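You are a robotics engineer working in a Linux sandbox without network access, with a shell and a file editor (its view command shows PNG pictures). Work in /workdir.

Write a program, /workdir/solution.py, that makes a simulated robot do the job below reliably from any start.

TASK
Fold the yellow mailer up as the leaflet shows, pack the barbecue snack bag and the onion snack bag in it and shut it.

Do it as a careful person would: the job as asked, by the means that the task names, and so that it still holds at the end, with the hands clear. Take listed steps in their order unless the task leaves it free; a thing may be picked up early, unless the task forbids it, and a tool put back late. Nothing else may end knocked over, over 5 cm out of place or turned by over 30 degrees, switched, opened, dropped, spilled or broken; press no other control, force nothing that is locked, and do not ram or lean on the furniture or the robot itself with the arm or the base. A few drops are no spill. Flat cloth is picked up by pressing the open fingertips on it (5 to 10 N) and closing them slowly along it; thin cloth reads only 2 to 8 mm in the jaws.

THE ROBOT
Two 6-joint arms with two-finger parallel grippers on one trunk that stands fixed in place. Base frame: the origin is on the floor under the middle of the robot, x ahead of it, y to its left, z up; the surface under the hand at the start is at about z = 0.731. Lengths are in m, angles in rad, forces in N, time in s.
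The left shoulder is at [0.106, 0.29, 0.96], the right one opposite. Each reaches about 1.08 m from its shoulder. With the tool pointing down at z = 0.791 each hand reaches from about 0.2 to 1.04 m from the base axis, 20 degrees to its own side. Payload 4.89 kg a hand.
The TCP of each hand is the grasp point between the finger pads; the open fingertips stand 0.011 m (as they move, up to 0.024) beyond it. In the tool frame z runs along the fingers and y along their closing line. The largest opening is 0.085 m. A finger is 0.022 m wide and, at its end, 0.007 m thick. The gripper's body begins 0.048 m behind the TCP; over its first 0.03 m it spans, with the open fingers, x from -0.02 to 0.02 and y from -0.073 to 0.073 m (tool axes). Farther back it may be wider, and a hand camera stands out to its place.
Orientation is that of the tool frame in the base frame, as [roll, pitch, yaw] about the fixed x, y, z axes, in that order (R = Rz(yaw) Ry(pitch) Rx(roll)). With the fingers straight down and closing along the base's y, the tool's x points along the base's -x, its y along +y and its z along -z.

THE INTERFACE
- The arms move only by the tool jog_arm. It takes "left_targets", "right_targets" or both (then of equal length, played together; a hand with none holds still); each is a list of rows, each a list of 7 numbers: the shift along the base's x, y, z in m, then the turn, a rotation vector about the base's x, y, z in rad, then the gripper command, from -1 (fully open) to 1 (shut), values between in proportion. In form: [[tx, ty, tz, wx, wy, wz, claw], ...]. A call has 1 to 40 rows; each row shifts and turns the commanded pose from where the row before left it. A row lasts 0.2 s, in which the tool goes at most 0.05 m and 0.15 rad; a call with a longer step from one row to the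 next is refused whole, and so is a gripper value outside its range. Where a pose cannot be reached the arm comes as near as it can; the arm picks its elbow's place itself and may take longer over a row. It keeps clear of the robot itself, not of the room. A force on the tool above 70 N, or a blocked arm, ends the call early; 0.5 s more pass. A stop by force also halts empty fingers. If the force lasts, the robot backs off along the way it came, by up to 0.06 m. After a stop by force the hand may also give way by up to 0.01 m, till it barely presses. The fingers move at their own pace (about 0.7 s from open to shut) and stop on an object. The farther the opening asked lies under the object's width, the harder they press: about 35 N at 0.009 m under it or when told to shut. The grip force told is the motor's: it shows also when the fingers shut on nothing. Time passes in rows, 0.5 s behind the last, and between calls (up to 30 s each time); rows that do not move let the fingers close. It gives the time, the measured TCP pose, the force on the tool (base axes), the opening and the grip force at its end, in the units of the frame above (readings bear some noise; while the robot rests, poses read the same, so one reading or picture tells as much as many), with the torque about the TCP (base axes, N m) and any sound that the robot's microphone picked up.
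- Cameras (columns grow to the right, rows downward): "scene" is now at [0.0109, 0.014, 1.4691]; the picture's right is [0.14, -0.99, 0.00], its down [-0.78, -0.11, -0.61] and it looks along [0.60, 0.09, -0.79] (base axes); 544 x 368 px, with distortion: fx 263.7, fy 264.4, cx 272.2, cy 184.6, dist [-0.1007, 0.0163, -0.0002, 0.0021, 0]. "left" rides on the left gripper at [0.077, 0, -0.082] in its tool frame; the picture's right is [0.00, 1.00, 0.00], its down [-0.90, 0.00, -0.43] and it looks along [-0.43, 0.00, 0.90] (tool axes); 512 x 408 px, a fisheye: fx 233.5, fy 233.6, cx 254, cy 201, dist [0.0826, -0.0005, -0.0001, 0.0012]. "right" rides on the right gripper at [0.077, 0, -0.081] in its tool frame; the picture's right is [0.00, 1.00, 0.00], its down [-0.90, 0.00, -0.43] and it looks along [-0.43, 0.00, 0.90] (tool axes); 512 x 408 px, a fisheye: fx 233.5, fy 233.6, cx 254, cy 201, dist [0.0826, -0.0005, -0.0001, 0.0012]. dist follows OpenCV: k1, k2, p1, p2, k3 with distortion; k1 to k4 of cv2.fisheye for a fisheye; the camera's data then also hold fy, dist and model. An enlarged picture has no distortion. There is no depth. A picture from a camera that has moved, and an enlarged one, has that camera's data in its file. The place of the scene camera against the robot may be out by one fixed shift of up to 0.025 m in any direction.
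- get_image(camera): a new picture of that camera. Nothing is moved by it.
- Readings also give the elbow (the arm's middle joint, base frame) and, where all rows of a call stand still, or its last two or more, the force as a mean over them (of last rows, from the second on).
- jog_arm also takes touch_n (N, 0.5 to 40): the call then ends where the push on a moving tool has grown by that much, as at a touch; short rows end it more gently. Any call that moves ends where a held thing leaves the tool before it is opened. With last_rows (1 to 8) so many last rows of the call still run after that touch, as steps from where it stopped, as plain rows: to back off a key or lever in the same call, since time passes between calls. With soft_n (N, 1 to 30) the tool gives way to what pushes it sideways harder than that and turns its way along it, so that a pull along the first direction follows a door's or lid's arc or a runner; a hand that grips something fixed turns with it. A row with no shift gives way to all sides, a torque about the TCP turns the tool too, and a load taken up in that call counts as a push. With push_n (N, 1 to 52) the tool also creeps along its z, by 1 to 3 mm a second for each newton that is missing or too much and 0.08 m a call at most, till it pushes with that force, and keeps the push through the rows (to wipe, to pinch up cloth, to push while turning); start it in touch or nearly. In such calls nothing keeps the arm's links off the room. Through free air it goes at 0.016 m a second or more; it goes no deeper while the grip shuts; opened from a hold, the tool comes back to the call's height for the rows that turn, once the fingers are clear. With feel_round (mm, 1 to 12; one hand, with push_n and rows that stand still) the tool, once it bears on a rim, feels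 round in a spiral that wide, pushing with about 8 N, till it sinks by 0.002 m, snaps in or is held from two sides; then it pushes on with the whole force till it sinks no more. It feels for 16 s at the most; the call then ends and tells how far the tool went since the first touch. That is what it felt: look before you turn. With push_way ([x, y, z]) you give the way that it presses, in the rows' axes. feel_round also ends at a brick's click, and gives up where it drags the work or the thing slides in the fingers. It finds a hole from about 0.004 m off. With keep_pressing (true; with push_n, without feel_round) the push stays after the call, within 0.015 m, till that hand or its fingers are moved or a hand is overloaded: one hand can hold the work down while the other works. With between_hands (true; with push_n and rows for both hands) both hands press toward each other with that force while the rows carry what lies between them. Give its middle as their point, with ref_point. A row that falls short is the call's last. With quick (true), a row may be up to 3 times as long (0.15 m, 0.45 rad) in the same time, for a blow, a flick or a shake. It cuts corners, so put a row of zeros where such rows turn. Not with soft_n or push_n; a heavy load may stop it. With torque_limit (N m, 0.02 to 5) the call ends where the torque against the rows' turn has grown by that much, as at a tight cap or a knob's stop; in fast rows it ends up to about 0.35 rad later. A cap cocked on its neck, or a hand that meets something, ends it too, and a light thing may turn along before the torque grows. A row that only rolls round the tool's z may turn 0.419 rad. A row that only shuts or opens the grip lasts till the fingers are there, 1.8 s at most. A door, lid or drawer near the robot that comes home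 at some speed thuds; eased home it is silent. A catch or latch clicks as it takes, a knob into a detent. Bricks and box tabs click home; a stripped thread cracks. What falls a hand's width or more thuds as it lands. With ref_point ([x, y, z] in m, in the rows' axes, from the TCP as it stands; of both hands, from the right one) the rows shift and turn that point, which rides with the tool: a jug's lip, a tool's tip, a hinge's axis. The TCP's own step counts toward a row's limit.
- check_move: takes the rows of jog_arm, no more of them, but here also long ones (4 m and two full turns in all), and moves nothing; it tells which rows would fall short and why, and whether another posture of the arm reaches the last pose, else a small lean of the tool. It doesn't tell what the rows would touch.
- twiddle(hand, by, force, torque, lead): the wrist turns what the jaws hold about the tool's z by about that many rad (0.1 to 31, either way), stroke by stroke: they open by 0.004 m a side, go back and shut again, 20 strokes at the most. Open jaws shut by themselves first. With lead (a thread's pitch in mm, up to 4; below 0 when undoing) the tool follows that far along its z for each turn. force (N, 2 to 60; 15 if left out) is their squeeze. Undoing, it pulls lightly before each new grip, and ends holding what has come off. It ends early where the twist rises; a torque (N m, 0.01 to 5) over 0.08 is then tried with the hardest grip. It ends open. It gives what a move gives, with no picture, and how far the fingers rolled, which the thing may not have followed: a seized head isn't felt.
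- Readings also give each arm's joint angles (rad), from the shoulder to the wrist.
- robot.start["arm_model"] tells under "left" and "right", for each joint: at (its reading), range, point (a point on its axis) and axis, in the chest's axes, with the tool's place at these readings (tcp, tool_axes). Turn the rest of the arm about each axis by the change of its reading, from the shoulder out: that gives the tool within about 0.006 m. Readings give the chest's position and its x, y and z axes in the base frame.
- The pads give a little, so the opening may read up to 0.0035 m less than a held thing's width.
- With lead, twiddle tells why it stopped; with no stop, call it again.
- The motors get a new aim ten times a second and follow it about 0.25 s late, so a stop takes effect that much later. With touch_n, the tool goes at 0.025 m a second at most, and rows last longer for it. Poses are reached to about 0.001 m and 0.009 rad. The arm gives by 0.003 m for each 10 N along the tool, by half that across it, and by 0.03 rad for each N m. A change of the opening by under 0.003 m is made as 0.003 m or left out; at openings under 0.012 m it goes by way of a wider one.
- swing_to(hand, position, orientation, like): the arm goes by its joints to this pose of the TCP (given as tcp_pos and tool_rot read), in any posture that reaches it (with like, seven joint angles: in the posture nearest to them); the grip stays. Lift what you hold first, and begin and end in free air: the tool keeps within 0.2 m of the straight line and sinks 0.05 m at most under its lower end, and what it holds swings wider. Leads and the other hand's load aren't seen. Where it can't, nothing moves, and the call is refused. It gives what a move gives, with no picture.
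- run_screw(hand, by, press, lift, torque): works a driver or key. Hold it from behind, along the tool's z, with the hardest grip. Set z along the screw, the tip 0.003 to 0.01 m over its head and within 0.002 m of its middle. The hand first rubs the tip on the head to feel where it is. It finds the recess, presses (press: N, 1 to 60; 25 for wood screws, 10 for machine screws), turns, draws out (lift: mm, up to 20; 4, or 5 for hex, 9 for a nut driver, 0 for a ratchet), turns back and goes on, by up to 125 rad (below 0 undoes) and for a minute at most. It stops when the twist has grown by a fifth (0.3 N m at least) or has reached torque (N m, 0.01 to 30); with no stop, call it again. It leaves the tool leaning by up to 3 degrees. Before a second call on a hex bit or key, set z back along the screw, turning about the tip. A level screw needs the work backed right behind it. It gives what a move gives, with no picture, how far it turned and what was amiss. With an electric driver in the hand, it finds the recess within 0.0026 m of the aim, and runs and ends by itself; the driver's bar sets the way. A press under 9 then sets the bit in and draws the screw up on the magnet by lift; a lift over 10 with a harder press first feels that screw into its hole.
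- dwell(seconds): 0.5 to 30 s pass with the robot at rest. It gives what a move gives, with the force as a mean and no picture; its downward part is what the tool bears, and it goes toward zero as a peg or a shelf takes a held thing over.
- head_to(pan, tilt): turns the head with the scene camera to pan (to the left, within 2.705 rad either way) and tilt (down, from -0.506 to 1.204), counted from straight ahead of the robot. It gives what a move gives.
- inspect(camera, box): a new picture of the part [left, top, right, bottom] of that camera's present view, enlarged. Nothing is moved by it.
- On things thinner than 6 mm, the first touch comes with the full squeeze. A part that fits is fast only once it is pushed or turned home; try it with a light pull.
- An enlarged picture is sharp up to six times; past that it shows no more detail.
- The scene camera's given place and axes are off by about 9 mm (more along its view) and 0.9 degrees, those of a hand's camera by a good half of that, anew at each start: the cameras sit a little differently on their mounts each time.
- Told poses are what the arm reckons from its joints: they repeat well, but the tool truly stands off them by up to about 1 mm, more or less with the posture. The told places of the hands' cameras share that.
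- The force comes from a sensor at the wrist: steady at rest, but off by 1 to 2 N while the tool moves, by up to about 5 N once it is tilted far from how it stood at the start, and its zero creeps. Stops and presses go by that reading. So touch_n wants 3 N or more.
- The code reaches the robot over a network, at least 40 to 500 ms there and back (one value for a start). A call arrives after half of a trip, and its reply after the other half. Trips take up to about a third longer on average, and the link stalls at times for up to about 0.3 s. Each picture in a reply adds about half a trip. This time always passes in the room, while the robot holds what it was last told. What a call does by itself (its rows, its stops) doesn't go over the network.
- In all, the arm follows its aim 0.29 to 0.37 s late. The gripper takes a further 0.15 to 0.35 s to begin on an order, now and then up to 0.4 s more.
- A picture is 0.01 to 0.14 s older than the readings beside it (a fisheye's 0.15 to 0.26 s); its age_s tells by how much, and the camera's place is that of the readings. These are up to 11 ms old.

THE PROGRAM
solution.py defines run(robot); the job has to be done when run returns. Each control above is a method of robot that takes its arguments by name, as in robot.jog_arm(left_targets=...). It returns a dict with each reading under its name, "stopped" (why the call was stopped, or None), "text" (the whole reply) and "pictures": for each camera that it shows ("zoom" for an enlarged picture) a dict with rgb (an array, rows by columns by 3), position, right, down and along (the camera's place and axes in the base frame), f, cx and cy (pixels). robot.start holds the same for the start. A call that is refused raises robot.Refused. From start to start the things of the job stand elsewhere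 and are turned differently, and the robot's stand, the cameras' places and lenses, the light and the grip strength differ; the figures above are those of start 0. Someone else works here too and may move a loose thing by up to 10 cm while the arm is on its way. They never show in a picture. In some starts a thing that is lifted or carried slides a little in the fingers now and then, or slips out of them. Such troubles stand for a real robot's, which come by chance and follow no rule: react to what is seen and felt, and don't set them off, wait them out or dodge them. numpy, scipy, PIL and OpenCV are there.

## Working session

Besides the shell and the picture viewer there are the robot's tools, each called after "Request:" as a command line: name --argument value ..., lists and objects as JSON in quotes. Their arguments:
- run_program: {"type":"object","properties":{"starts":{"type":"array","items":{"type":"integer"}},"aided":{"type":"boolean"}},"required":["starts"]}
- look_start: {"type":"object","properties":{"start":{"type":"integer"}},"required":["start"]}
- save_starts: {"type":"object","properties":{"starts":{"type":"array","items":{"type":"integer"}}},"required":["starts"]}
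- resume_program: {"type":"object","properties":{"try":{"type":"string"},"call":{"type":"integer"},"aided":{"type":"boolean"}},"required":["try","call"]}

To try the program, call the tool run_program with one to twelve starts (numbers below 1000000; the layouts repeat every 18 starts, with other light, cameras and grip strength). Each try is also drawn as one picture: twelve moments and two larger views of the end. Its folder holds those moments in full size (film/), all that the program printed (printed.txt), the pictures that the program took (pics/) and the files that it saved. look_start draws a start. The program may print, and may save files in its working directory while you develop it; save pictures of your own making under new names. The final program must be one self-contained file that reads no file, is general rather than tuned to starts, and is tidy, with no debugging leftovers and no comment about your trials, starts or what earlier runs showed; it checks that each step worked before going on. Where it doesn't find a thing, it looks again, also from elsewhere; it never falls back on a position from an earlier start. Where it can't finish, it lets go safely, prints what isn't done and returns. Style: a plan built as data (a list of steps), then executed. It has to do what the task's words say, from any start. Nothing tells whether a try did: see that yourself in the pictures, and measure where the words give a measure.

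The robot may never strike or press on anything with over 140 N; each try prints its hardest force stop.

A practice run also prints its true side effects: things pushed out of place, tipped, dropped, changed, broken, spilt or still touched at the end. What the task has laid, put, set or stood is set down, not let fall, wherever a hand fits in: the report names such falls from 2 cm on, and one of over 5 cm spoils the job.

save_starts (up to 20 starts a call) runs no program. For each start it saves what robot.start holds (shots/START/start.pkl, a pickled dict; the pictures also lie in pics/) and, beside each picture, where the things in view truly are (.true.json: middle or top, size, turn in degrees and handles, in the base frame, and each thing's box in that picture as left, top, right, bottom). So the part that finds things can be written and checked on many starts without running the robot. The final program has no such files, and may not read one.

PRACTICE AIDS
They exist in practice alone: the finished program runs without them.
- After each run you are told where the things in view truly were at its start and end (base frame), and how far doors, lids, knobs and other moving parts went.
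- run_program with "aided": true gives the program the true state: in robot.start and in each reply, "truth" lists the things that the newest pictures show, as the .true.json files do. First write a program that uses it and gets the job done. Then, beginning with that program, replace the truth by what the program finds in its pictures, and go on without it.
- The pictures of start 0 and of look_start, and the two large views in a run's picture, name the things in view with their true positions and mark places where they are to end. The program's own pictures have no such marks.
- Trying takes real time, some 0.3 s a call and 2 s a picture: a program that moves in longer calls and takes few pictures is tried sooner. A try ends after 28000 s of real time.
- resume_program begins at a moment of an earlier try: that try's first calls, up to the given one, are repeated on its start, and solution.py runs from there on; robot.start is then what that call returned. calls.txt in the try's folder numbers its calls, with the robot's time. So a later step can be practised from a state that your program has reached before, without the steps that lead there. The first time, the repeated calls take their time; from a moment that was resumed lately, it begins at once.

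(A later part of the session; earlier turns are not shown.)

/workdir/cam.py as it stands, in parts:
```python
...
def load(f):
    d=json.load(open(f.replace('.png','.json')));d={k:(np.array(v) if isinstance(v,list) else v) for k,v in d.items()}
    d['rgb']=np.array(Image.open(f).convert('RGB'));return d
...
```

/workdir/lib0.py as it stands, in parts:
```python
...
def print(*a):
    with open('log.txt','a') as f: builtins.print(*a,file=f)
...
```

```bash
cd /workdir && sed -n 1,340p src/e_job.py
```

```text
# ---------------------------------------------------------------- the job

PLACE = {'x': 0.02, 'y': 0.02, 'yaw': 6}
# From these distances behind the table's edge on, the arms keep above these heights.
LEDGES = ((0, 0), (0.37, 0.15), (0.47, 0.3))


def strayed(before, after):
    """How far a thing's outer parts have moved."""
    shift, turn = difference(place_of(before), place_of(after))
    return np.linalg.norm(shift) + 0.12 * np.linalg.norm(turn)


def merit(fits):
    return fits.sum() - 0.5 * len(fits)


def well_seen(fits, share=0.6):
    return len(fits) >= 30 and fits.mean() >= share


class Job:
    """What is known of the table and the things on it, and the moves and looks that rest on that."""

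    def __init__(self, robot):
        self.arms = Arms(robot)
        self.wide = self.table = self.mailer = self.holder = None
        self.greys = {camera: [] for camera in ('scene', *HANDS)}
        self.pockets, self.filling = {}, 0.0
        self.put_down = self.lost_at = None

    def view(self, camera, state, points=None):
        """A new picture; of the scene camera, one enlarged to the points."""
        box = None
        if camera == 'scene' and points is not None:
            at, size = self.wide.pixels(points, state), np.array(self.wide.rgb.shape[1::-1])
            box = [*np.clip(at.min(0) - 14, 0, size - 40), *np.clip(at.max(0) + 14, 40, size)]
        view = self.arms.view(camera, box, self.table)
        if camera == 'scene' and box is None:
            self.wide = view
        if self.table is not None:
            self.greys[camera].extend(view.table_warmth(state))
        if self.greys[camera]:
            view.grey = np.percentile(self.greys[camera], 35)
        return view

    def views(self, state, hands=()):
        points = np.vstack([put(T, outline) for _, T, outline in shown_faces(state, np.zeros(3))])
        if hands:
            self.arms.call('dwell', seconds=0.5)
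        return [self.view(camera, state, points) for camera in ('scene', *hands)]

    def locate(self, guesses, spreads, hands=(), others=(), share=0.6):
        """A thing's state from new pictures (None if they don't show it), and those pictures."""
        for span, turns in ((0, ()), (0.2, range(-60, 61, 4))):
            if span:
                wide = self.view('scene', guesses[0])
                guesses = [search(wide, guess, span, guess['yaw'] + np.array(turns), others, self.on_table)[0]
                           for guess in guesses]
            views = self.views(guesses[0], hands)
            nearby = (search(views[0], guess, 0.06, guess['yaw'] + np.arange(-8, 9, 4), others)[0] for guess in guesses)
            found, fits = None, np.zeros(0)
            for guess in chain(guesses, nearby):
                other, other_fits = fit(views, guess, spreads)
                if found is None or merit(other_fits) > merit(fits) + 0.05 * len(fits):
                    found, fits = other, other_fits
                if well_seen(fits, 0.85):
                    break
            if well_seen(fits, share):
                return found, views
        return None, views

    def look(self, hands=(), guesses=({},)):
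        """Finds the mailer anew, with the angles of its standing walls; guesses are angles that it may have now."""
        seen = ('front', 'back') if hands == HANDS else ('back',)
        walls = {wall: 8 if wall in guesses[0] else 3 for wall in seen if wall in {**self.mailer, **guesses[0]}}
        found, views = self.locate([{**self.mailer, **guess} for guess in guesses], {**PLACE, **walls}, hands)
        if found is None:
            raise Trouble('the mailer is not to be seen in the shape it should have')
        self.mailer = found
        return views

    def measure(self, goal):
        """Measures the creases of the goal, and tells whether each lies within its range."""
        guesses = [{name: part * np.mean(span) for name, span in goal.items()} for part in (1, 0, 0.3, 0.6)]
        views = self.look(HANDS, guesses)
        for name in goal:
            self.mailer[name] = crease_angle(views, self.mailer, name)
        return all(low <= self.mailer[name] <= high for name, (low, high) in goal.items())

    def on_table(self, points):
        return abs(put(inverse(self.table), points)[..., 1] - 0.19) < 0.18

    def spot(self, views, things, places, others):
        """Where one of these things, turned any way, shows best round these places."""
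        guesses = [{**self.mailer, **thing, 'x': x, 'y': y} for thing, (x, y, _) in product(things, places)]
        return max((search(view, guess, 0.19, range(0, 180, 10), others, self.on_table)
                    for view, guess in product(views, guesses)), key=itemgetter(1))[0]

    def look_for_holder(self, hands=(), guesses=({},)):
        if self.holder is None:
            thing = {'shape': holder_shape, 'contrast': 0.35, 'filled': (-1, 1)}
            places = put(self.table, [(x, 0.19, 0) for x in (-0.35, 0, 0.35, 0.7)])
            self.holder = self.spot([self.view('scene', self.mailer)], [thing], places, [self.mailer])
        spreads = {**PLACE, **{('lean', s): 6 for s in SIDE}}
        found, views = self.locate([{**self.holder, **guess} for guess in guesses], spreads, hands, [self.mailer], 0.45)
        if found is None:
            raise Trouble('the holder with the bags is not to be seen')
        self.holder = found
        return views

    def room(self, hand, poses):
        """How far the arm keeps from the end of its reach, the robot, the holder, the table and what is on it."""
        balls = body_balls(hand, poses)
        arm = balls[:, 12:27]
        _, y, z = np.moveaxis(put(inverse(self.table), arm[..., :3]), -1, 0)
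        ledges = [np.hypot(np.maximum(depth - y, 0), np.maximum(z - height, 0)) for depth, height in LEDGES]
        size = [PLATE[0] / 2, PLATE[1] / 2, PLATE[2] + BAG[2] if self.holder['filled'] else POCKET[2]]
        beside = np.linalg.norm(np.maximum(abs(put(inverse(place_of(self.holder)), balls[..., :3])) - size, 0), axis=-1)
        return min(joint_room(hand, poses).min(), trunk_room(balls),
                   (beside - balls[..., 3]).min(), (ledges - arm[..., 3]).min())

    def way_room(self, hand, way):
        """The room along a way and over its ends, less a little for turning the wrist to get there and back."""
        rolls = arm_posture(hand, np.array([self.arms.aim[hand], way[0], way[-1]]))[0][:, 5]
        room = self.room(hand, np.array([*way, *raised(way[[0, -1]], 0.15)]))
        return min(0.05, room) - 0.002 * abs(rolls - rolls[0]).sum()

    def card_room(self, places):
        """How far the mailer keeps from the holder at these places."""
        rings = [put(T, np.linspace(outline, np.roll(outline, -1, 0), 5)).reshape(-1, 3)
                 for _, T, outline in shown_faces({**self.mailer, 'x': 0, 'y': 0, 'z': 0, 'yaw': 0}, np.zeros(3))]
        points = np.vstack([put(inverse(place_of(self.holder)) @ M, np.vstack(rings)) for M in places])
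        return (abs(points[:, :2]) - np.array(PLATE[:2]) / 2).max(1).min()

    def go(self, motion, frame=np.eye(4), **options):
        """Makes one move and checks what it should lead to. Tells whether a touch ended it."""
        arms = self.arms
        track = arms.track(motion, frame)
        for hand, rows in track.items():
            if joint_room(hand, rows[-1][0][None])[0] < -0.012:
                raise Trouble(f'the {hand} hand cannot reach there')
        before = {hand: arms.force(hand) for hand in HANDS}
        touched = arms.follow(track, **options)
        if any(np.linalg.norm(arms.force(h)) > max(32, np.linalg.norm(before[h]) + 3) for h in HANDS):
            raise Trouble('something is in the way')
        for hand in track:
            if motion.press:
                arms.press(hand, motion.press + before[hand][2])
            if motion.holds and not arms.holds(hand):
                raise Trouble(f'the {hand} hand has nothing in its grip')
        return touched

    def act(self, motion):
        """Brings the hands near, makes sure that the mailer is still there, and goes through with the motion."""
        before = self.mailer
        self.go(motion(before)[0], place_of(before))
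        self.look()
        if strayed(before, self.mailer) > 0.012:
            raise Trouble('the mailer has moved')
        first, *rest = motion(self.mailer)
        if strayed(before, self.mailer) > 0.002:
            rest.insert(0, first._replace(paths={hand: path[-1:] for hand, path in first.paths.items()}))
        for step in rest:
            self.go(step, place_of(self.mailer))

    def hover(self, hand, T):
        """Takes the open hand to a pose for a picture, or as near as it reaches."""
        self.go(move(hand, within_reach(hand, T), 0.085, wait=0.4))

    def park(self, hands=HANDS):
        """Takes the hands up and aside."""
        robot, middle = put(inverse(self.table), [np.zeros(3), place_of(self.mailer)[:3, 3]])[:, 0]
        paths = {}
        for s, hand in SIDE.items():
            if hand in hands:
                x = max(middle + 0.3, robot + 0.15) if s > 0 else min(middle - 0.3, robot - 0.45)
                rest, now = self.table @ pose([x, 0.08, 0.27], tool(s * 10)), self.arms.aim[hand]
                paths[hand] = [within_reach(hand, T) for T in (raised(now, max(0, rest[2, 3] - now[2, 3])), rest)]
        self.go(Move(paths, wait=0.4))
        self.arms.settle([hand for hand in hands if self.arms.miss(hand) > 0.003])

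    def let_go(self):
        """Frees both hands from the card that they hold or press, and draws them back along their fingers."""
        if self.table is None:
            return
        arms = self.arms
        for hand in sorted(HANDS, key=arms.holds):
            if put(inverse(self.table), arms.aim[hand][:3, 3])[2] < 0.25:
                if arms.holds(hand) and not (hand == 'right' and self.put_down):
                    self.go(move(hand, width=arms.reading[hand + '_width'] + 0.03, wait=0.4))
                self.go(move(hand, backed(arms.aim[hand], 0.11), speed=0.08))
        self.park()


# ---------------------------------------------------------------- surveying

SURVEY_POSES = ((0.17, -0.08, -10), (0.04, -0.08, -140), (0.17, 0.05, -60))


def spot_blank(job):
    """Finds the flat blank and the table roughly, turning the head and clearing the view if need be."""
    arms = job.arms
    guess = {'shape': mailer_shape, 'contrast': 0.7, 'x': 0.65, 'y': 0.05, 'z': 0.731, 'yaw': 0}
    for pan in (None, 0.0, 0.5, -0.5):
        if pan is not None:
            job.go(Move({hand: [pose([0.45, -s * 0.6, 1.08], tool(0, 0, 180))] for s, hand in SIDE.items()}))
            arms.call('head_to', pan=pan, tilt=0.85)
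        view = job.view('scene', guess)
        found, score = search(view, guess, 0.55, range(-180, 180, 5))
        if score > 0.55:
            job.mailer = fit([view], found, PLACE)[0]
            job.table = find_table(view, job.mailer)
            return
    raise Trouble('the flat mailer is not to be seen')


def feel_height(job):
    """The table's height, from a touch on the middle of the blank."""
    T = finger(put(place_of(job.mailer), [0, 0.02, CARD]), tool(0, 0, 180))
    job.go(move('left', [raised(T, 0.12), raised(T, 0.035)], 0, speed=0.15))
    if not job.go(move('left', raised(T, -0.025), speed=0.015), touch_n=4):
        raise Trouble('the table is not where it seemed')
    job.go(move('left', raised(job.arms.aim['left'], -0.002), speed=0.01))
    height = put(job.arms.measured('left'), [0, 0, tip_length(0)])[2] - CARD
    job.go(move('left', raised(T, 0.05)))
    return height


def survey(job, step):
    """Finds the blank, the table and the holder, and learns from the blank how the cameras sit."""
    job.table = job.holder = None
    spot_blank(job)
    rough, views = job.mailer, []
    job.park()
    for s, hand in ((1, 'right'), (-1, 'left')):
        for x, y, bearing in SURVEY_POSES:
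            job.hover(hand, place_of({**rough, 'yaw': -90}) @ handed(pose([x, y, 0.24], tool(0, 0, bearing)), s))
            views.append(job.view(hand, rough))
        if hand == 'right':
            job.park([hand])
    state = search(views[-2], rough, 0.16, rough['yaw'] + np.arange(-30, 31, 3))[0]
    job.mailer = fit(views[-2:-1], state, {**PLACE, 'z': 0.01})[0]
    state = {**job.mailer, 'z': feel_height(job)}
    job.park()
    shift = (place_of(state) - place_of(rough))[:3, 3]
    state.update(zip(mount_keys('scene'), shift @ job.wide.told[:3, :3]))
    views += job.views(state)
    mounts = {key: spread for camera, off in (('scene', 0.02), ('left', 0.006), ('right', 0.006))
              for key, spread in zip(mount_keys(camera), [off] * 3 + [1] * 3)}
    job.mailer = fit(views, state, {**PLACE, **mounts}, (0.025, 0.02, 0.014, 0.009, 0.006, 0.004, 0.003, 0.003))[0]
    if not all(well_seen(fit([view], job.mailer, PLACE, [0.003])[1], 0.7) for view in views):
        raise Trouble('the pictures of the mailer do not agree')
    near = pose(shift) @ job.table
    view = job.view('scene', job.mailer, plane_grid(near, -0.42, 0.43, -0.06, 0.07, 0.06).reshape(-1, 3))
    job.table = find_table(view, job.mailer, near)
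    job.look_for_holder()


# ---------------------------------------------------------------- moving the mailer

SLIDING_SPOTS = [(s * x, y) for s in SIDE for x, y in ((0.125, 0), (0.108, 0.09), (0.108, -0.09))]


def glide(A, B):
    """Mailer poses from A to B."""
    return [blend(A, B, part) for part in np.linspace(0, 1, int(abs(yaw_of(inverse(A) @ B)) / 4) + 3)]


def pressing_tips(job, hand, way):
    """For each spot on the blank, a rating and the pose of the hand that presses on it along the way."""
    for spot in SLIDING_SPOTS:
        tips = [finger([*spot, CARD], tool(0, 0, bearing)) for bearing in (-90, 0, 90, 180)]
        room, T = max(((job.way_room(hand, way @ T), T) for T in tips), key=itemgetter(0))
        inside = (inverse(job.table) @ way @ T)[:, 1, 3].min() - 0.02
        yield min(room, 2 * inside, 0.015) + 0.02 * room, T


def slides(job, goal):
    """Rated places to slide the blank to, the goal and stops before it, each with the poses of the hands."""
    now = place_of(job.mailer)
    x, yaw = put(inverse(goal), now[:3, 3])[0], yaw_of(inverse(goal) @ now)
    stops = [goal @ flat(x + aside, min(0.065, abs(yaw * part) / 900), yaw * part)
             for aside, part in product((-0.14, -0.08, -0.03, 0.05), (0.85, 0.6, 0.3, 0))]
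    for stop in [goal, *stops]:
        way = np.array(glide(now, stop))
        crowding = max(0, min(0.012, job.card_room([now, goal])) - job.card_room(way))
        left_to_do = (stop is not goal) + abs(yaw_of(inverse(goal) @ stop)) / 20
        for pair in product(*(pressing_tips(job, hand, way) for hand in HANDS)):
            ratings, tips = zip(*pair)
            apart = gaps(*(body_balls(hand, way @ T, 0) for hand, T in zip(HANDS, tips))).min()
            yield sum(ratings) + 2 * min(apart, 0.025) - 3 * crowding - 0.008 * left_to_do, stop, tips


def slide_blank(job, goal):
    """Slides the flat blank toward the goal under the fingertips of both hands."""
    _, stop, tips = max(slides(job, goal), key=itemgetter(0))

    def both(*heights, **how):
        return together(*(move(hand, [raised(T, z) for z in heights], 0, **how) for hand, T in zip(HANDS, tips)))

    job.act(lambda angles: [both(0.16, 0.05), both(0.008, speed=0.08), both(-0.004, speed=0.02, wait=0.4, press=12)])
    now = place_of(job.mailer)
    job.go(Move({hand: glide(now, stop) @ inverse(now) @ job.arms.aim[hand] for hand in HANDS}, speed=0.05))
    job.go(both(0.06), stop)
    return stop


def drag_by_wall(job, goal):
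    """Moves the mailer to the goal by its front wall, first away from the holder if it needs room to turn."""
    def grip(camera):
        return front_grip(job.mailer['front'], -0.03, 0, camera)

    def way(camera):
        now = place_of(job.mailer)
        least = min(0.012, job.card_room([now, goal]) - 0.001)
        for aside in np.arange(0, 0.2, 0.02):
            via = pose(-aside * job.table[:3, 0]) @ now
            places = glide(now, via) * int(aside > 0) + glide(via, goal)
            if job.card_room(places) > least:
                break
        return np.array(places) @ grip(camera)

    camera = max((0, 180), key=lambda c: job.way_room('left', way(c)))
    job.act(lambda angles: grasp('left', grip(camera), 0.045, 0.07, [pose([0, -0.03, 0.23]) @ grip(camera)]))
    job.go(move('left', way(camera), speed=0.09))
    for step in release('left', goal @ grip(camera), 0.08):
        job.go(step)
    return goal


def shift_mailer(job, goal):
    reached = (drag_by_wall if job.mailer.get('front', 0) > 60 else slide_blank)(job, goal)
    job.mailer = {**job.mailer, 'x': reached[0, 3], 'y': reached[1, 3], 'yaw': yaw_of(reached)}
    job.park()
    job.look()


def room_for(job, motions):
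    """A function that tells, for a pose of the mailer, how much room the arms have for these motions."""
```

```bash
cd /workdir && sed -n 341,640p src/e_job.py; cat z_extra.py; cat z_dev.py
```

```text
    moves = [step for motion in motions for step in motion({'front': 87, 'back': 86, 'flap': 68})]
    poses = {hand: np.vstack([step.paths[hand] for step in moves if hand in step.paths]) for hand in HANDS}
    poses['left'] = np.vstack([poses['left'], [backed(front_grip(90, -0.03, 0, 0), way) for way in (0, 0.15)]])
    last, pairs = {}, []
    for hand, T in ((hand, T) for step in moves for hand, path in step.paths.items() for T in path):
        last[hand] = T
        pairs += [[last[h] for h in HANDS]] if len(last) == 2 else []
    pairs = np.array([pair for i, pair in enumerate(pairs)
                      if i % 5 == 0 or np.abs(np.subtract(pair, pairs[i - 1])[:, :3, 3]).max() > 0.04])

    def room(M):
        apart = gaps(*(body_balls(hand, M @ pairs[:, i])[:, :31] for i, hand in enumerate(HANDS))).min()
        return min(0.05, apart - 0.005, 2 * job.card_room([M]), *(job.room(hand, M @ poses[hand]) for hand in HANDS))

    return room


def bring(job, site, motions):
    """Brings the mailer to a place of the site that leaves the arms room for these motions."""
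    room = room_for(job, motions)
    for shifts in range(7):
        now = inverse(job.table) @ place_of(job.mailer)
        depths = site.depths(yaw_of(now))
        on_site = (min(site.yaws) - 4 < yaw_of(now) < max(site.yaws) + 4
                   and min(depths) - 0.006 < now[1, 3] < max(depths) + 0.006)
        if on_site and room(job.table @ now) > 0.02:
            return
        holder = put(inverse(job.table), place_of(job.holder)[:3, 3])[0]
        places = [flat(holder - gap, y, yaw)
                  for gap in np.arange(site.gap, 0.55, 0.03) for yaw in site.yaws for y in site.depths(yaw)]
        goal = job.table @ max(places, key=lambda M: room(job.table @ M) - 0.01 * np.linalg.norm(M - now))
        if on_site and room(job.table @ now) > room(goal) - 0.006 - 0.003 * shifts:
            return
        shift_mailer(job, goal)
    raise Trouble('the mailer does not come to its place')


# ---------------------------------------------------------------- packing

def over_box(x, z, width=0.018, y=-0.007):
    return finger([x, y, z], tool(0, -3), width)


def packing_reach(angles):
    return [move('right', [over_box(-0.03, 0.05), over_box(0.056, 0.05), over_box(0, 0.16), over_box(0.15, 0.185)]),
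            move('left', finger([-0.3, 0, 0.25], tool()))]


def name_pockets(job, view):
    """The barbecue bag is the redder of the two."""
    def redness(s):
        inside = plane_grid(pocket_pose(job.holder, s) @ pose([0, 0, 0.075]), -0.022, 0.023, -0.009, 0.0095, 0.001)
        red, green, _ = np.moveaxis(np.log(view.colours(inside, job.holder) + 6), -1, 0)
        return np.median(red - green)

    s = max((-1, 1), key=redness)
    job.pockets = dict(zip(FLAVOURS, (s, -s)))


def grip_gently(job, width, steps):
    """Closes the right hand step by step from that width. Tells whether it has come to squeeze a little."""
    for step in range(steps):
        job.go(move('right', width=max(0.004, width - 0.003 * step), wait=0.4))
        if job.arms.reading['right_gripper_force'] > 6:
            return True
    return job.arms.holds('right')


def carry(job, *path, speed=0.2, **options):
    """Takes the bag in the right hand along the path, taking up any slack on the way."""
    arms = job.arms
    for T in path:
        for _ in range(3):
            job.go(move('right', T, speed=speed), laden=True, **options)
            if arms.reading['right_gripper_force'] > 4:
                break
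            if not grip_gently(job, arms.width['right'] - 0.003, 3):
                job.put_down, job.lost_at = None, arms.aim['right'][:3, 3]
                raise Trouble('the bag has slipped out')


def in_pocket(job, view, s):
    """Whether a bag stands up from pocket s."""
    return misfits(view, {**job.holder, 'filled': (*job.holder['filled'], s)}) < misfits(view, job.holder)


def take_from_holder(job, flavour):
    """Takes the bag by its top. Tells whether it was in its pocket."""
    def above(bearing):
        return place_of(job.holder) @ finger([0, 0, 0.18], tool(0, 0, bearing))

    for _ in range(4):
        before = job.holder
        bearing = max((0, 180), key=lambda b: -above(b)[:3, 0] @ place_of(job.mailer)[:3, 1])
        job.go(move('right', above(bearing), 0.052))
        scene, close = job.look_for_holder(['right'])
        if strayed(before, job.holder) < 0.02:
            break
    if not job.pockets:
        name_pockets(job, close)
    s = job.pockets[flavour]
    if s not in job.holder['filled']:
        if not in_pocket(job, scene, s):
            return False
        job.look_for_holder(['right'], [{'filled': (*job.holder['filled'], s)}])
    R, bag = above(bearing)[:3, :3], pocket_pose(job.holder, s)
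    top, grip = finger(put(bag, [0, 0, 0.1]), R, 0.018), finger(put(bag, [0, 0, 0.081]), R, 0.018)
    job.go(move('right', raised(top, 0.03)))
    if job.go(move('right', [top, grip], speed=0.025), touch_n=5) or not grip_gently(job, 0.021, 4):
        raise Trouble('the fingers have not got the bag')
    job.holder = {**job.holder, 'filled': tuple(k for k in job.holder['filled'] if k != s)}
    job.put_down = lay_over
    carry(job, raised(grip, 0.105), speed=0.1)
    return True


def make_room(job, gap):
    """Takes the box away from where the lost bag is thought to be. Tells whether that was needed."""
    M, along = place_of(job.mailer), job.table[:3, 0]
    apart = (job.lost_at - M[:3, 3]) @ along
    if abs(apart) < gap:
        shift_mailer(job, pose(along * np.copysign(min(0.1, gap + 0.04 - abs(apart)), -apart)) @ M)
    return abs(apart) < gap


def stands_out(bag, view, others):
    """Whether the picture shows a fair part of the bag in warm colour, clear of the other things."""
    face = plane_grid(loose_pose(bag), -0.025, 0.026, -0.04, 0.041, 0.005)
    clear = view.shows(face, bag) & ~np.any([view.covers(face, other) for other in others], 0)
    return np.mean(view.warm(view.colours(face, bag), bag) * clear) > 0.25


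def look_for_bag(job, point):
    """A loose bag near the point, if there is one, from looks round there and then from right above it."""
    things = [{'shape': loose_bag_shape, 'contrast': 0.25, 'roll': roll, 'pitch': pitch} for roll, pitch in STANCES]
    others, below = [job.mailer, job.holder], flat(*point[:2], yaw_of(job.table), job.mailer['z'])
    views = [job.view('scene', job.mailer, plane_grid(below, -0.2, 0.21, -0.2, 0.21, 0.2).reshape(-1, 3))]
    job.hover('right', below @ pose([0, 0, 0.26], tool()))
    views.append(job.view('right', job.mailer))
    rough = job.spot(views, things[:3], [point], others)
    if not any(stands_out(rough, view, others) for view in views):
        return None
    job.hover('right', pose(put(place_of(rough), [0, 0, 0.26]), below[:3, :3] @ tool()))
    above = [job.view('right', job.mailer)]
    guesses = [job.spot(above, [thing], [place_of(rough)[:3, 3]], others) for thing in things]
    bag = job.locate(guesses, {**PLACE, 'z': 0.01, 'roll': 8, 'pitch': 8}, ['right'], others, 0.35)[0]
    return bag if bag and stands_out(bag, above[0], others) else None


def find_fallen_bag(job):
    """The bag's pose. It is sought where it was lost, and then farther round."""
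    x = put(inverse(job.table), job.lost_at)[0]
    for point in [job.lost_at, *put(job.table, [(x + aside, 0.2, 0) for aside in (0, -0.18, 0.18)])]:
        bag = look_for_bag(job, point)
        if bag:
            job.lost_at = place_of(bag)[:3, 3]
            return loose_pose(bag)
    tip_inward(job)
    raise Trouble('the fallen bag is not to be seen')


def rake(job, bag):
    """Draws a loose bag toward an open bit of table under the fingertips, so that it comes to lie flat there."""
    def openness(way):
        apart = [np.linalg.norm(middle + way - place_of(thing)[:3, 3]) for thing in (job.holder, job.mailer)]
        return min(put(inverse(job.table), middle + way)[1], min(apart) - 0.08)

    middle, standing = np.array([*bag[:2, 3], job.mailer['z'] + 0.012]), abs(bag[2, 2]) < 0.4
    across = 0.065 * unit(bag[:3, 2] * [1, 1, 0] if standing else [1, 0, 0])
    way = max((turned([0, 0, 1], turn) @ across for turn in range(0, 360, 180 if standing else 20)), key=openness)
    lean = 14 * unit(middle - place_of(job.holder)[:3, 3]) @ job.table[:3, :2]
    low = finger(middle, job.table[:3, :3] @ tool(*lean))
    job.go(move('right', [raised(low, 0.2), raised(low, 0.11)], 0))
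    job.go(move('right', low, speed=0.015, press=9), touch_n=3)
    end = pose(way) @ job.arms.aim['right']
    job.go(move('right', [end, raised(end, 0.12)], speed=0.05))


def reach_round(job, bag):
    """Lowers the open fingers beside a flat bag's long edges. Tells whether they got there."""
    level = flat(*bag[:2, 3], yaw_of(bag), job.mailer['z'])
    grip = min((level @ finger([0, 0, 0.003], tool(0, 0, bearing), 0.048) for bearing in (-90, 90)),
               key=lambda T: T[:3, 0] @ place_of(job.mailer)[:3, 1])
    job.go(move('right', [raised(grip, 0.24), raised(grip, 0.12)], 0.08))
    return not job.go(move('right', grip, speed=0.025), touch_n=4)


def take_from_table(job):
    """Takes a fallen bag by its long edges. One that stands, leans or lies by the holder is raked clear first."""
    make_room(job, 0.21)
    for _ in range(6):
        bag = find_fallen_bag(job)
        free = abs(bag[2, 2]) > 0.9 and np.linalg.norm((bag - place_of(job.holder))[:2, 3]) > 0.12
        if make_room(job, 0.21 if free else 0.28):
            continue
        if free and reach_round(job, bag):
            break
        rake(job, bag)
    else:
        raise Trouble('the fingers have no room beside the bag')
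    if not grip_gently(job, 0.057, 6):
        raise Trouble('the fingers have not got the bag')
    job.put_down = set_down
    carry(job, raised(job.arms.aim['right'], 0.16), speed=0.1)


def carry_to_box(job):
    """Carries the bag round the standing lid to beside the box, and gives the box's pose."""
    for _ in range(4):
        before = job.mailer
        x, y, _ = put(inverse(place_of(before)), job.arms.aim['right'][:3, 3])
        way = [(max(x, 0.22), y), (0.2, 0.0)] * int(y > 0) + [(0.15, -0.02)]
        carry(job, *(place_of(before) @ over_box(x, 0.185, y=y) for x, y in way))
        job.look(['right'])
        if strayed(before, job.mailer) < 0.012:
            return place_of(job.mailer)
    raise Trouble('the mailer does not stay put')


def lean_over(job, x, z, width, low):
    """Lays a bag that stands at x over to the left, between the opening fingers."""
    M, rows = place_of(job.mailer), np.linspace((x, z, width), (x - 0.036, 0.052, 0.07), 12)
    job.go(move('right', [over_box(*row) for row in rows], rows[:, 2]), M)
    job.go(move('right', [over_box(x - 0.044, low, 0.07), over_box(x - 0.064, low, 0.07)], speed=0.03), M)
    job.go(move('right', over_box(x - 0.06, 0.12, 0.07, -0.015), speed=0.1), M)


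def tip_inward(job):
    """Lays a bag flat that may have come to stand at the right end of the box."""
    way = [over_box(0.15, 0.25, 0.07, -0.03), over_box(0.062, 0.15, 0.07),
           over_box(0.062, 0.079, 0.07), over_box(0.03, 0.079, 0.07)]
    job.go(move('right', way, 0.07, speed=0.08), place_of(job.mailer))
    lean_over(job, 0.034, 0.075, 0.07, 0.046)


def lay_over(job, packed):
    """Stands a bag that is held by its top in the box, and lays it over."""
    M, x = carry_to_box(job), 0.034 + 0.022 * packed
    carry(job, M @ over_box(x, 0.16), speed=0.1)
    carry(job, M @ over_box(x, 0.055), speed=0.025, touch_n=3)
    height = put(inverse(M) @ job.arms.aim['right'], [0, 0, tip_length(0.018)])[2]
    if height > 0.115:
        raise Trouble('the bag has met the rim')
    job.put_down, job.lost_at = None, job.arms.aim['right'][:3, 3]
    lean_over(job, x, height, 0.024, 0.036 + 0.008 * packed)


def set_down(job, packed):
    """Lowers a bag that is held by its edges into the box, crosswise."""
    M, x = carry_to_box(job), 0.016 * packed - 0.008
    carry(job, M @ over_box(0.11, 0.115, 0.048), M @ over_box(x, 0.105, 0.048, 0), speed=0.1)
    carry(job, M @ over_box(x, 0.005, 0.048, 0.001), speed=0.025, touch_n=3)
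    if put(inverse(M) @ job.arms.aim['right'], [0, 0, tip_length(0.048)])[2] > 0.045:
        raise Trouble('the bag has met the rim')
    job.put_down, job.lost_at = None, job.arms.aim['right'][:3, 3]
    job.go(move('right', width=0.07, wait=0.4))
    job.go(move('right', over_box(0, 0.12, 0.07, -0.01), speed=0.06), M)


def put_aside(job):
    """Sets the bag in the hand down on the table, between the box and the holder."""
    T = finger(blend(place_of(job.mailer), place_of(job.holder), 0.6)[:3, 3], job.table[:3, :3] @ tool(0, -10))
    job.go(move('right', raised(T, 0.22)))
    job.go(move('right', T, speed=0.025), touch_n=3)
    job.go(move('right', width=0.075, wait=0.6))
    job.park()


def box_is_fuller(job):
    """Looks into the box, and tells whether pale film covers more of its floor than before."""
    job.go(move('right', over_box(0, 0.15, 0.07, -0.03), 0.07), place_of(job.mailer))
    view = job.look(['right'])[-1]
    floor = plane_grid(raised(place_of(job.mailer), 0.02), -0.075, 0.075, -0.05, 0.05, 0.002)
    warm = warmth(view.colours(floor, job.mailer)) - view.grey
    filling = np.mean(warm < 0.6 * np.percentile(warm, 85))
    if filling < max(0.2, job.filling + 0.07):
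        return False
    job.filling = filling
    return True


def pack(job, step):
    """Packs the bag from wherever it is: in its pocket, in the hand or, after a slip, on the table."""
    if not job.put_down:
        if job.lost_at is not None and box_is_fuller(job):
            job.lost_at = None
            with suppress(Trouble):
                tip_inward(job)
            return
        job.park(['right'])
        if not take_from_holder(job, step.goal):
            take_from_table(job)
            job.park(['right'])
            bring(job, step.site, step.motions)
    job.put_down(job, FLAVOURS.index(step.goal))
    if not box_is_fuller(job):
        raise Trouble('the bag is not to be seen in the box')
    job.lost_at = None


NRE=3
_S={'way':0,'first':True,'left':0}
def _bag(): return _D['truth'][_S['flavour']+' snack bag']
def bagpos(job,tag):
    job.arms.call('get_image',camera='scene');job.arms.call('get_image',camera='right');t=_bag()
    LOG('   *',tag,_D['n'],'box',(1000*put(inverse(place_of(job.mailer)),t['centre'])).round(),'holder',(1000*put(inverse(place_of(job.holder)),t['centre'])).round()[:2],'edge',round(1000*put(inverse(job.table),t['centre'])[1]),'tilt',t.get('tilt'))
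def leave(job,T,w):
    job.go(move('right',raised(T,0.16)));job.go(move('right',raised(T,0.07),speed=0.1));job.go(move('right',T,speed=0.025),touch_n=3)
    job.go(move('right',width=w,wait=0.6));job.go(move('right',raised(job.arms.aim['right'],0.12),speed=0.08));bagpos(job,'left')
    job.put_down,job.lost_at=None,job.arms.aim['right'][:3,3];raise Trouble('redropped')
_lay0=lay_over
def lay_over(job,packed):
    if not _S['first']: return _lay0(job,packed)
    _S['first']=False;H=inverse(job.table)@place_of(job.holder)
    if packed: leave(job,job.table@finger([H[0,3]-0.11,H[1,3],0.055],tool(0,0,-70),0.018),0.045)
    leave(job,job.table@finger([H[0,3]-0.13,H[1,3],0.045],tool(0,-62),0.018),0.04)
_set0=set_down
def set_down(job,packed):
    if not _S['left']: return _set0(job,packed)
    _S['left']-=1;H=place_of(job.holder)
    sx=np.sign(put(inverse(H),place_of(job.mailer)[:3,3])[0]);s=job.pockets['barbecue']
    x,y,b=[(0.075,0.02*s,0),(0.062,0.03*s,90),(0.052,0.033*s,0)][2-_S['left']]
    T=min((H@finger([sx*x,y,0.03],tool(0,0,c),0.048) for c in(b,b+180)),key=lambda T:T[:3,0]@job.table[:3,1])
    leave(job,T,0.08)
_ffb0=find_fallen_bag
def find_fallen_bag(job):
    b=_ffb0(job);t=_bag()
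    LOG('   * found',_D['n'],'err',(1000*(b[:3,3]-t['centre'])).round(),'up',b[2,:3].round(2),'true z',round(1000*(t['centre'][2]-job.mailer['z'])),'tilt',t.get('tilt'))
    return b
_rake0=rake
def rake(job,w): _rake0(job,w);bagpos(job,'raked')
_att0=attempt
def attempt(job,step):
    if step.work is pack:
        g=_S.setdefault('g',np.random.default_rng(int(job.holder['x']*1000)))
        _S.update(flavour=step.goal,first=True,left=NRE,at=g.uniform(0.12,0.2))
    return _att0(job,step,6+NRE)


# ================================================================ DEV
import pickle as _pk, base64 as _b64, time as _time, traceback as _tb, zlib as _zl
np.set_printoptions(precision=3,suppress=True,linewidth=250)
def LOG(*a):
    with open('log.txt','a') as f: print(*a,file=f)
_D={'n':RESUME_CALL,'truth':{},'fresh':{},'clock':0,'looks':0}
_call0=Arms.call
def _call(self,control,**k):
    _D['n']+=1
    r=_call0(self,control,**k)
    _D['clock']=r.get('clock',_D['clock'])
    t=r.get('truth')
    if t:
        if isinstance(t,dict): t=t.get('things',[])
        f={x['name'].replace('yellow mailer ',''):x for x in t}
        for n in('yellow mailer','wooden bag holder','barbecue snack bag','onion snack bag'):
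            if n in f and n in _D['truth']:
                d=np.subtract(f[n]['centre'],_D['truth'][n]['centre'])
                if np.linalg.norm(d)>0.012: LOG('     jump',_D['n'],n[:6],d,'to',f[n]['centre'],f[n]['yaw'],f[n].get('tilt'),[q.name for q in _tb.extract_stack()][-7:-3])
        _D['truth'].update(f)
        if control in('get_image','inspect'): _D['fresh'].update(f)
    if control=='jog_arm':
        _D['fresh']={}
        extra=[l[:150] for l in r['text'].split('\n') if not l.startswith(('stops so far','left_','right_','chest','head','clock','left joints','right joints')) and 'changed by as much' not in l]
        F=[round(float(np.linalg.norm(self.force(h))),1) for h in HANDS]
        for h in HANDS:
            if 0.005<r[h+'_width']<0.0085 and self.width[h]==0: LOG('  pinch',_D['n'],h,r[h+'_width'],r[h+'_gripper_force'])
        if extra and not('row 3 (left' in extra[0]) or max(F)>22 or min(F)>9: LOG('     >',_D['n'],'F',F,'w',r['left_width'],r['right_width'],*extra)
    return r
Arms.call=_call
def _short(n): return n.replace(' wall','').replace('right ','R').replace('left ','L').replace(' ear','E').replace('lid wing','wing').replace('tuck ','')
def _plain(st): return {k:(v.__name__ if k=='shape' else v) for k,v in st.items()} if st else st
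def _live(st): return {k:(globals()[v] if k=='shape' else v) for k,v in st.items()} if st else st
def _vdump(v): return (v.camera,{k:(np.asarray(x,np.uint8) if k=='rgb' else x) for k,x in v.data.items()},v.balls,v.grey)
_loc0=Job.locate
def _loc(job,state,spreads,*a,**k):
    found,views=_loc0(job,state,spreads,*a,**k);state=state[0]
    kind=state['shape'].__name__[:6];t=_D['fresh'].get({'mailer':'yellow mailer','holder':'wooden bag holder'}.get(kind));st=found or state
    sh=[fit([v],st,{'x':1e-6},[0.003])[1] for v in views]
    msg='  look %d t=%.0f %s %s %s'%(_D['n'],_D['clock'],kind,'' if found else 'LOST',' '.join('%d/%d'%(x.sum(),len(x)) for x in sh))
    msg+=' moved %.1f'%(1000*strayed(state,st))
    if t:
        msg+=' err %.1f %.1f %.1f yaw %.1f'%(1000*(st['x']-t['centre'][0]),1000*(st['y']-t['centre'][1]),1000*(st['z']-t['foot_top_z'][0]),(st['yaw']-t['yaw']+90)%180-90)
    msg+=' '+' '.join('%s=%.0f'%(_short(str(n)),st.get(n,0)) for n in spreads if n not in PLACE)
    if kind=='mailer' and len(views)>1: msg+=' | '+' '.join('%s=%.0f'%(_short(n),v['now']) for n,v in sorted(_D['fresh'].items()) if abs(v.get('now',0))>2)
    LOG(msg)
    _pk.dump((_plain(state),_plain(found),spreads,[_vdump(v) for v in views],dict(_D['fresh']),job.table,_plain(job.mailer),_plain(job.holder)),open('look%04d.pkl'%_D['n'],'wb'))
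    return found,views
Job.locate=_loc
_press0=Arms.press
def _press(self,hand,force):
    f=self.force(hand)[2];z=self.aim[hand][2,3]
    try: _press0(self,hand,force)
    finally: LOG('  press %s %.1f -> %.1f of %.1f dz %.1f'%(hand,f,self.force(hand)[2],force,1000*(self.aim[hand][2,3]-z)))
Arms.press=_press
_meas0=Job.measure
def _meas(job,goal):
    r=_meas0(job,goal);T={_short(n):v.get('now') for n,v in _D['fresh'].items()}
    LOG('  measure',r,' '.join('%s=%s/%s'%(_short(n),round(job.mailer[n]),T.get(_short(n))) for n in goal));return r
Job.measure=_meas
_perform0=perform
def perform(job,step):
    i=FULL_PLAN.index(step)
    LOG('## step',i,step.name,'call',_D['n'],'t=%.0f'%_D['clock'])
    keep={k:(_plain(v) if isinstance(v,dict) and 'shape' in v else v) for k,v in vars(job).items() if k not in('arms','wide','put_down')}
    keep['greys']={c:[float(np.percentile(g,35))]*3000 if g else [] for c,g in job.greys.items()}
    w=job.wide and _vdump(job.wide)
    if w: w[1]['rgb']=w[1]['rgb']*0
    _pk.dump((_D['n'],keep,w,job.arms.aim,job.arms.width),open('step%02d.pkl'%(i+100*_D.setdefault(i,0)),'wb'));_D[i]+=1
    if i>=STOP_AT: raise SystemExit
    try: return _perform0(job,step)
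    except Trouble as e:
        LOG('TROUBLE',_D['n'],e,[f.name for f in _tb.extract_tb(e.__traceback__)][2:]);raise
_init0=Job.__init__
def _init(job,robot):
    _init0(job,robot);_D['job']=job
    if RESUME:
        n,keep,w,job.arms.aim,job.arms.width=_pk.loads(_zl.decompress(_b64.b64decode(RESUME)))
        for k,v in keep.items(): setattr(job,k,_live(v) if isinstance(v,dict) and 'shape' in v else v)
        if w: job.wide=View(*w[:3])
Job.__init__=_init
_run0=run
FULL_PLAN=list(PLAN)
def run(robot):
    del PLAN[:FIRST]
    try: _run0(robot)
    except SystemExit: pass
    except Exception as e: print('CRASH',e);LOG(_tb.format_exc()[-900:])
    job=_D['job']
    for c in('scene','left','right'): job.arms.call('get_image',camera=c)
    LOG('END t=%.0f'%_D['clock'],' '.join('%s=%.0f'%(_short(n),v['now']) for n,v in sorted(_D['truth'].items()) if abs(v.get('now',0))>2))
    T=_D['truth'];m=T.get('yellow mailer')
    if m and job.mailer:
        M=inverse(flat(*m['centre'][:2],job.mailer['yaw'],job.mailer['z']))
        LOG('BAGS',*[(n[:3],(1000*put(M,T[n]['centre'])).round(),round((T[n]['yaw']-m['yaw']+90)%180-90),T[n].get('tilt')) for n in('barbecue snack bag','onion snack bag') if n in T])
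```

```bash
cd /workdir && ls runs | tail -8; d=$(ls -d runs/089*); grep -n -e 'jump.*yellow' -e TROUBLE $d/log.txt | head -40 | cut -c1-220; python3 - <<'E'
import pickle,glob
for f in sorted(glob.glob('/workdir/runs/089*/step*.pkl'))[:3]:
    n,keep,*_=pickle.load(open(f,'rb'));print(f,n,{k:round(v,1) for k,v in keep['mailer'].items() if isinstance(k,str) and k!='shape'})
E
```

```text
084_start218
084_start219
085_start211
085_start215
086_start215
087_start215
088_start215
089_start211
3:     jump 233 yellow [-0.002  0.     0.012] to [0.587, 0.166, 0.743] -114.0 11 ['bring', 'shift_mailer', 'drag_by_wall', 'act']
4:     jump 234 yellow [ 0.034 -0.006  0.   ] to [0.621, 0.16, 0.743] -113.0 11 ['perform', 'bring', 'shift_mailer', 'drag_by_wall']
5:     jump 235 yellow [-0.009  0.004 -0.012] to [0.612, 0.164, 0.731] -113.0 0 ['perform', 'bring', 'shift_mailer', 'drag_by_wall']
8:     jump 242 yellow [-0.002  0.     0.012] to [0.61, 0.164, 0.743] -114.0 11 ['bring', 'shift_mailer', 'drag_by_wall', 'act']
9:     jump 244 yellow [-0.007  0.003 -0.012] to [0.614, 0.164, 0.731] -112.0 0 ['perform', 'bring', 'shift_mailer', 'drag_by_wall']
12:     jump 251 yellow [0.    0.    0.012] to [0.614, 0.164, 0.743] -112.0 11 ['bring', 'shift_mailer', 'drag_by_wall', 'act']
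13:     jump 253 yellow [-0.007  0.004 -0.013] to [0.615, 0.164, 0.731] -112.0 0 ['perform', 'bring', 'shift_mailer', 'drag_by_wall']
16:     jump 260 yellow [ 0.001 -0.001  0.012] to [0.616, 0.163, 0.743] -112.0 11 ['bring', 'shift_mailer', 'drag_by_wall', 'act']
17:     jump 262 yellow [-0.009  0.004 -0.012] to [0.615, 0.164, 0.731] -112.0 0 ['perform', 'bring', 'shift_mailer', 'drag_by_wall']
20:     jump 269 yellow [0.001 0.    0.012] to [0.616, 0.164, 0.743] -112.0 11 ['bring', 'shift_mailer', 'drag_by_wall', 'act']
21:     jump 271 yellow [-0.01   0.005 -0.011] to [0.614, 0.165, 0.731] -112.0 0 ['perform', 'bring', 'shift_mailer', 'drag_by_wall']
24:     jump 278 yellow [0.    0.    0.012] to [0.614, 0.165, 0.743] -112.0 12 ['bring', 'shift_mailer', 'drag_by_wall', 'act']
25:     jump 280 yellow [-0.01   0.003 -0.012] to [0.612, 0.164, 0.731] -112.0 0 ['perform', 'bring', 'shift_mailer', 'drag_by_wall']
28:     jump 287 yellow [0.    0.    0.012] to [0.612, 0.164, 0.743] -112.0 12 ['bring', 'shift_mailer', 'drag_by_wall', 'act']
29:     jump 289 yellow [-0.009  0.003 -0.012] to [0.613, 0.164, 0.731] -113.0 0 ['perform', 'bring', 'shift_mailer', 'drag_by_wall']
31:TROUBLE 292 the mailer does not come to its place ['bring']
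34:     jump 297 yellow [0.001 0.    0.012] to [0.614, 0.164, 0.743] -113.0 12 ['bring', 'shift_mailer', 'drag_by_wall', 'act']
35:     jump 299 yellow [-0.01   0.004 -0.012] to [0.613, 0.165, 0.731] -113.0 0 ['perform', 'bring', 'shift_mailer', 'drag_by_wall']
38:     jump 306 yellow [ 0.002 -0.001  0.012] to [0.615, 0.164, 0.743] -113.0 12 ['bring', 'shift_mailer', 'drag_by_wall', 'act']
39:     jump 308 yellow [-0.006  0.003 -0.012] to [0.618, 0.163, 0.731] -111.0 0 ['perform', 'bring', 'shift_mailer', 'drag_by_wall']
48:TROUBLE 328 redropped ['pack', 'lay_over', 'leave']
57:TROUBLE 353 the fingers find nothing to press on ['pack', 'take_from_table', 'rake', 'rake', 'go', '_press', 'press']
75:TROUBLE 405 redropped ['pack', 'set_down', 'leave']
94:TROUBLE 458 redropped ['pack', 'set_down', 'leave']
112:TROUBLE 510 redropped ['pack', 'set_down', 'leave']
140:TROUBLE 588 redropped ['pack', 'lay_over', 'leave']
159:TROUBLE 641 redropped ['pack', 'set_down', 'leave']
177:TROUBLE 692 redropped ['pack', 'set_down', 'leave']
187:TROUBLE 718 an arm fell short of its way (stopped in row 7 (right hand): the force on the tool passed its limit at 98 N (the readings are from after the stop); the commanded pose is now the measured one) ['pack', 'ta
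205:TROUBLE 770 redropped ['pack', 'set_down', 'leave']
/workdir/runs/089_start211/step09.pkl 229 {'contrast': 0.7, 'x': np.float64(0.6), 'y': np.float64(0.2), 'z': np.float64(0.7), 'yaw': np.float64(-113.6), 'front': np.float64(78.0), 'left front ear': np.float64(89.9), 'right front ear': np.float64(85.9), 'back': np.float64(90.0), 'left back ear': np.float64(90.1), 'right back ear': np.float64(88.5), 'right outer': 89.5, 'right top': 89.5, 'right inner': 89.5, 'left outer': 89.5, 'left top': 89.5, 'left inner': 89.5}
/workdir/runs/089_start211/step10.pkl 570 {'contrast': 0.7, 'x': np.float64(0.6), 'y': np.float64(0.2), 'z': np.float64(0.7), 'yaw': np.float64(-111.0), 'front': np.float64(78.0), 'left front ear': np.float64(89.9), 'right front ear': np.float64(85.9), 'back': np.float64(89.5), 'left back ear': np.float64(90.1), 'right back ear': np.float64(88.5), 'right outer': 89.5, 'right top': 89.5, 'right inner': 89.5, 'left outer': 89.5, 'left top': 89.5, 'left inner': 89.5}
/workdir/runs/089_start211/step109.pkl 293 {'contrast': 0.7, 'x': np.float64(0.6), 'y': np.float64(0.2), 'z': np.float64(0.7), 'yaw': np.float64(-113.0), 'front': np.float64(78.0), 'left front ear': np.float64(89.9), 'right front ear': np.float64(85.9), 'back': np.float64(90.6), 'left back ear': np.float64(90.1), 'right back ear': np.float64(88.5), 'right outer': 89.5, 'right top': 89.5, 'right inner': 89.5, 'left outer': 89.5, 'left top': 89.5, 'left inner': 89.5}
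```

```bash
cd /workdir && grep -e '^##' -e 'front=' runs/085_start211/log.txt | cut -c1-200; for r in 085_start215; do grep -e 'front=' runs/$r/log.txt | tail -4| cut -c1-200; done; ls -d runs/07[0-9]_* | tr '\n' ' '
```

```text
## step 0 find the mailer and the bags call 0 t=0
## step 1 raise the front wall call 25 t=48
  look 54 t=103 mailer  236/236 260/260 287/291 moved 4.1 err -0.5 0.3 0.6 yaw -0.2 front=87 | front=88 LfrontE=-12 RfrontE=-12
  measure True front=87/87.8 LfrontE=-11/-12.3 RfrontE=-13/-12.3
## step 2 raise the back wall call 55 t=113
  look 82 t=177 mailer  262/263 177/189 244/247 moved 1.0 err -1.1 -0.1 0.6 yaw -0.3 front=87 back=84 | back=84 front=87 LfrontE=-12 RfrontE=-12
## step 3 fold the left front ear in call 83 t=185
  look 109 t=239 mailer  243/245 158/170 156/170 moved 1.7 err 0.1 -0.2 0.6 yaw 0.2 front=85 back=82 | front=87 LfrontE=87 RfrontE=-12
## step 4 fold the left back ear in call 110 t=246
  look 127 t=279 mailer  342/344 168/171 231/254 moved 1.8 err 0.6 -1.8 0.6 yaw 0.2 front=85 back=86 | back=84 front=87 LbackE=91 LfrontE=87
## step 5 fold the right front ear in call 128 t=286
  look 145 t=318 mailer  283/285 169/174 144/153 moved 1.9 err -0.3 -0.4 0.6 yaw -0.0 front=85 back=85 | front=87 LbackE=91 LfrontE=87 RfrontE=86
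## step 6 fold the right back ear in call 146 t=325
  look 163 t=358 mailer  354/355 156/190 156/157 moved 1.8 err 0.6 -0.9 0.6 yaw -0.1 front=86 back=86 | back=85 front=87 LbackE=91 RbackE=88 RfrontE=86
## step 7 roll the right side wall in and lock it call 164 t=365
  look 196 t=422 mailer  271/277 176/299 302/325 moved 2.2 err -0.2 0.6 0.6 yaw -0.3 front=80 back=89 | front=87 LbackE=91 LfrontE=87 RbackE=90 RfrontE=90 Rinner=91 Router=90 Rtop=88
## step 8 roll the left side wall in and lock it call 197 t=428
  look 228 t=481 mailer  277/298 211/222 291/385 moved 0.4 err 1.4 -0.5 0.6 yaw 0.4 front=78 back=90 | LbackE=90 LfrontE=90 Linner=90 Louter=90 Ltop=89 RbackE=90 Router=90 Rtop=88
## step 9 pack the barbecue snack bag call 229 t=486
## step 9 pack the barbecue snack bag call 268 t=559
  look 272 t=563 mailer  190/211 118/160 moved 1.9 err 1.2 -0.5 0.6 yaw -0.8 back=89 | back=89 front=89 LfrontE=90 Linner=90 Ltop=89 RfrontE=90 Rinner=91 Router=90 Rtop=88
## step 9 pack the barbecue snack bag call 331 t=668
  look 335 t=672 mailer  199/223 151/193 moved 1.4 err 0.2 -0.3 0.6 yaw -0.6 back=89 | back=89 front=89 Linner=90 Louter=90 Ltop=89 RfrontE=90 Rinner=91 Rtop=88
## step 9 pack the barbecue snack bag call 368 t=727
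  look 381 t=750 mailer  192/212 140/181 moved 2.0 err 0.5 0.2 0.6 yaw -0.7 back=89 | back=90 front=90 LfrontE=90 Linner=90 Ltop=89 RfrontE=90 Rinner=91 Router=90 Rtop=88
## step 9 pack the barbecue snack bag call 452 t=888
END t=888 back=90 front=90 LbackE=90 LfrontE=90 Linner=90 Louter=90 Ltop=89 RbackE=90 RfrontE=90 Rinner=91 Router=90 Rtop=89
  look 716 t=1293 mailer  229/229 170/170 moved 0.2 err 0.9 -0.6 0.1 yaw -0.4 back=90 | back=90 front=89 Linner=90 Louter=90 Ltop=90 RfrontE=90 Rinner=91 Router=90 Rtop=88
  look 779 t=1400 mailer  233/233 162/162 moved 0.2 err 0.8 -0.7 0.1 yaw -0.4 back=90 | back=90 front=89 Linner=90 Louter=90 Ltop=90 RfrontE=90 Rinner=91 Router=90 Rtop=88
  look 842 t=1507 mailer  218/218 170/170 moved 0.1 err 0.7 -0.7 0.1 yaw -0.4 back=90 | back=90 front=89 Linner=90 Louter=90 Ltop=90 RfrontE=90 Rinner=91 Router=90 Rtop=88
END t=1610 back=90 front=89 LbackE=90 LfrontE=90 Linner=90 Louter=90 Ltop=90 RbackE=90 RfrontE=90 Rinner=91 Router=90 Rtop=88
runs/070_start117 runs/071_start34 runs/072_start36 runs/072_start42 runs/072_start44 runs/072_start49 runs/072_start50 runs/072_start53 runs/072_start55 runs/072_start58 runs/073_start36 runs/074_start36 runs/075_start36 runs/076_start36 runs/077_start36 runs/078_start136 runs/078_start142 runs/078_start149 runs/078_start150 runs/078_start36 runs/079_start36 
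```

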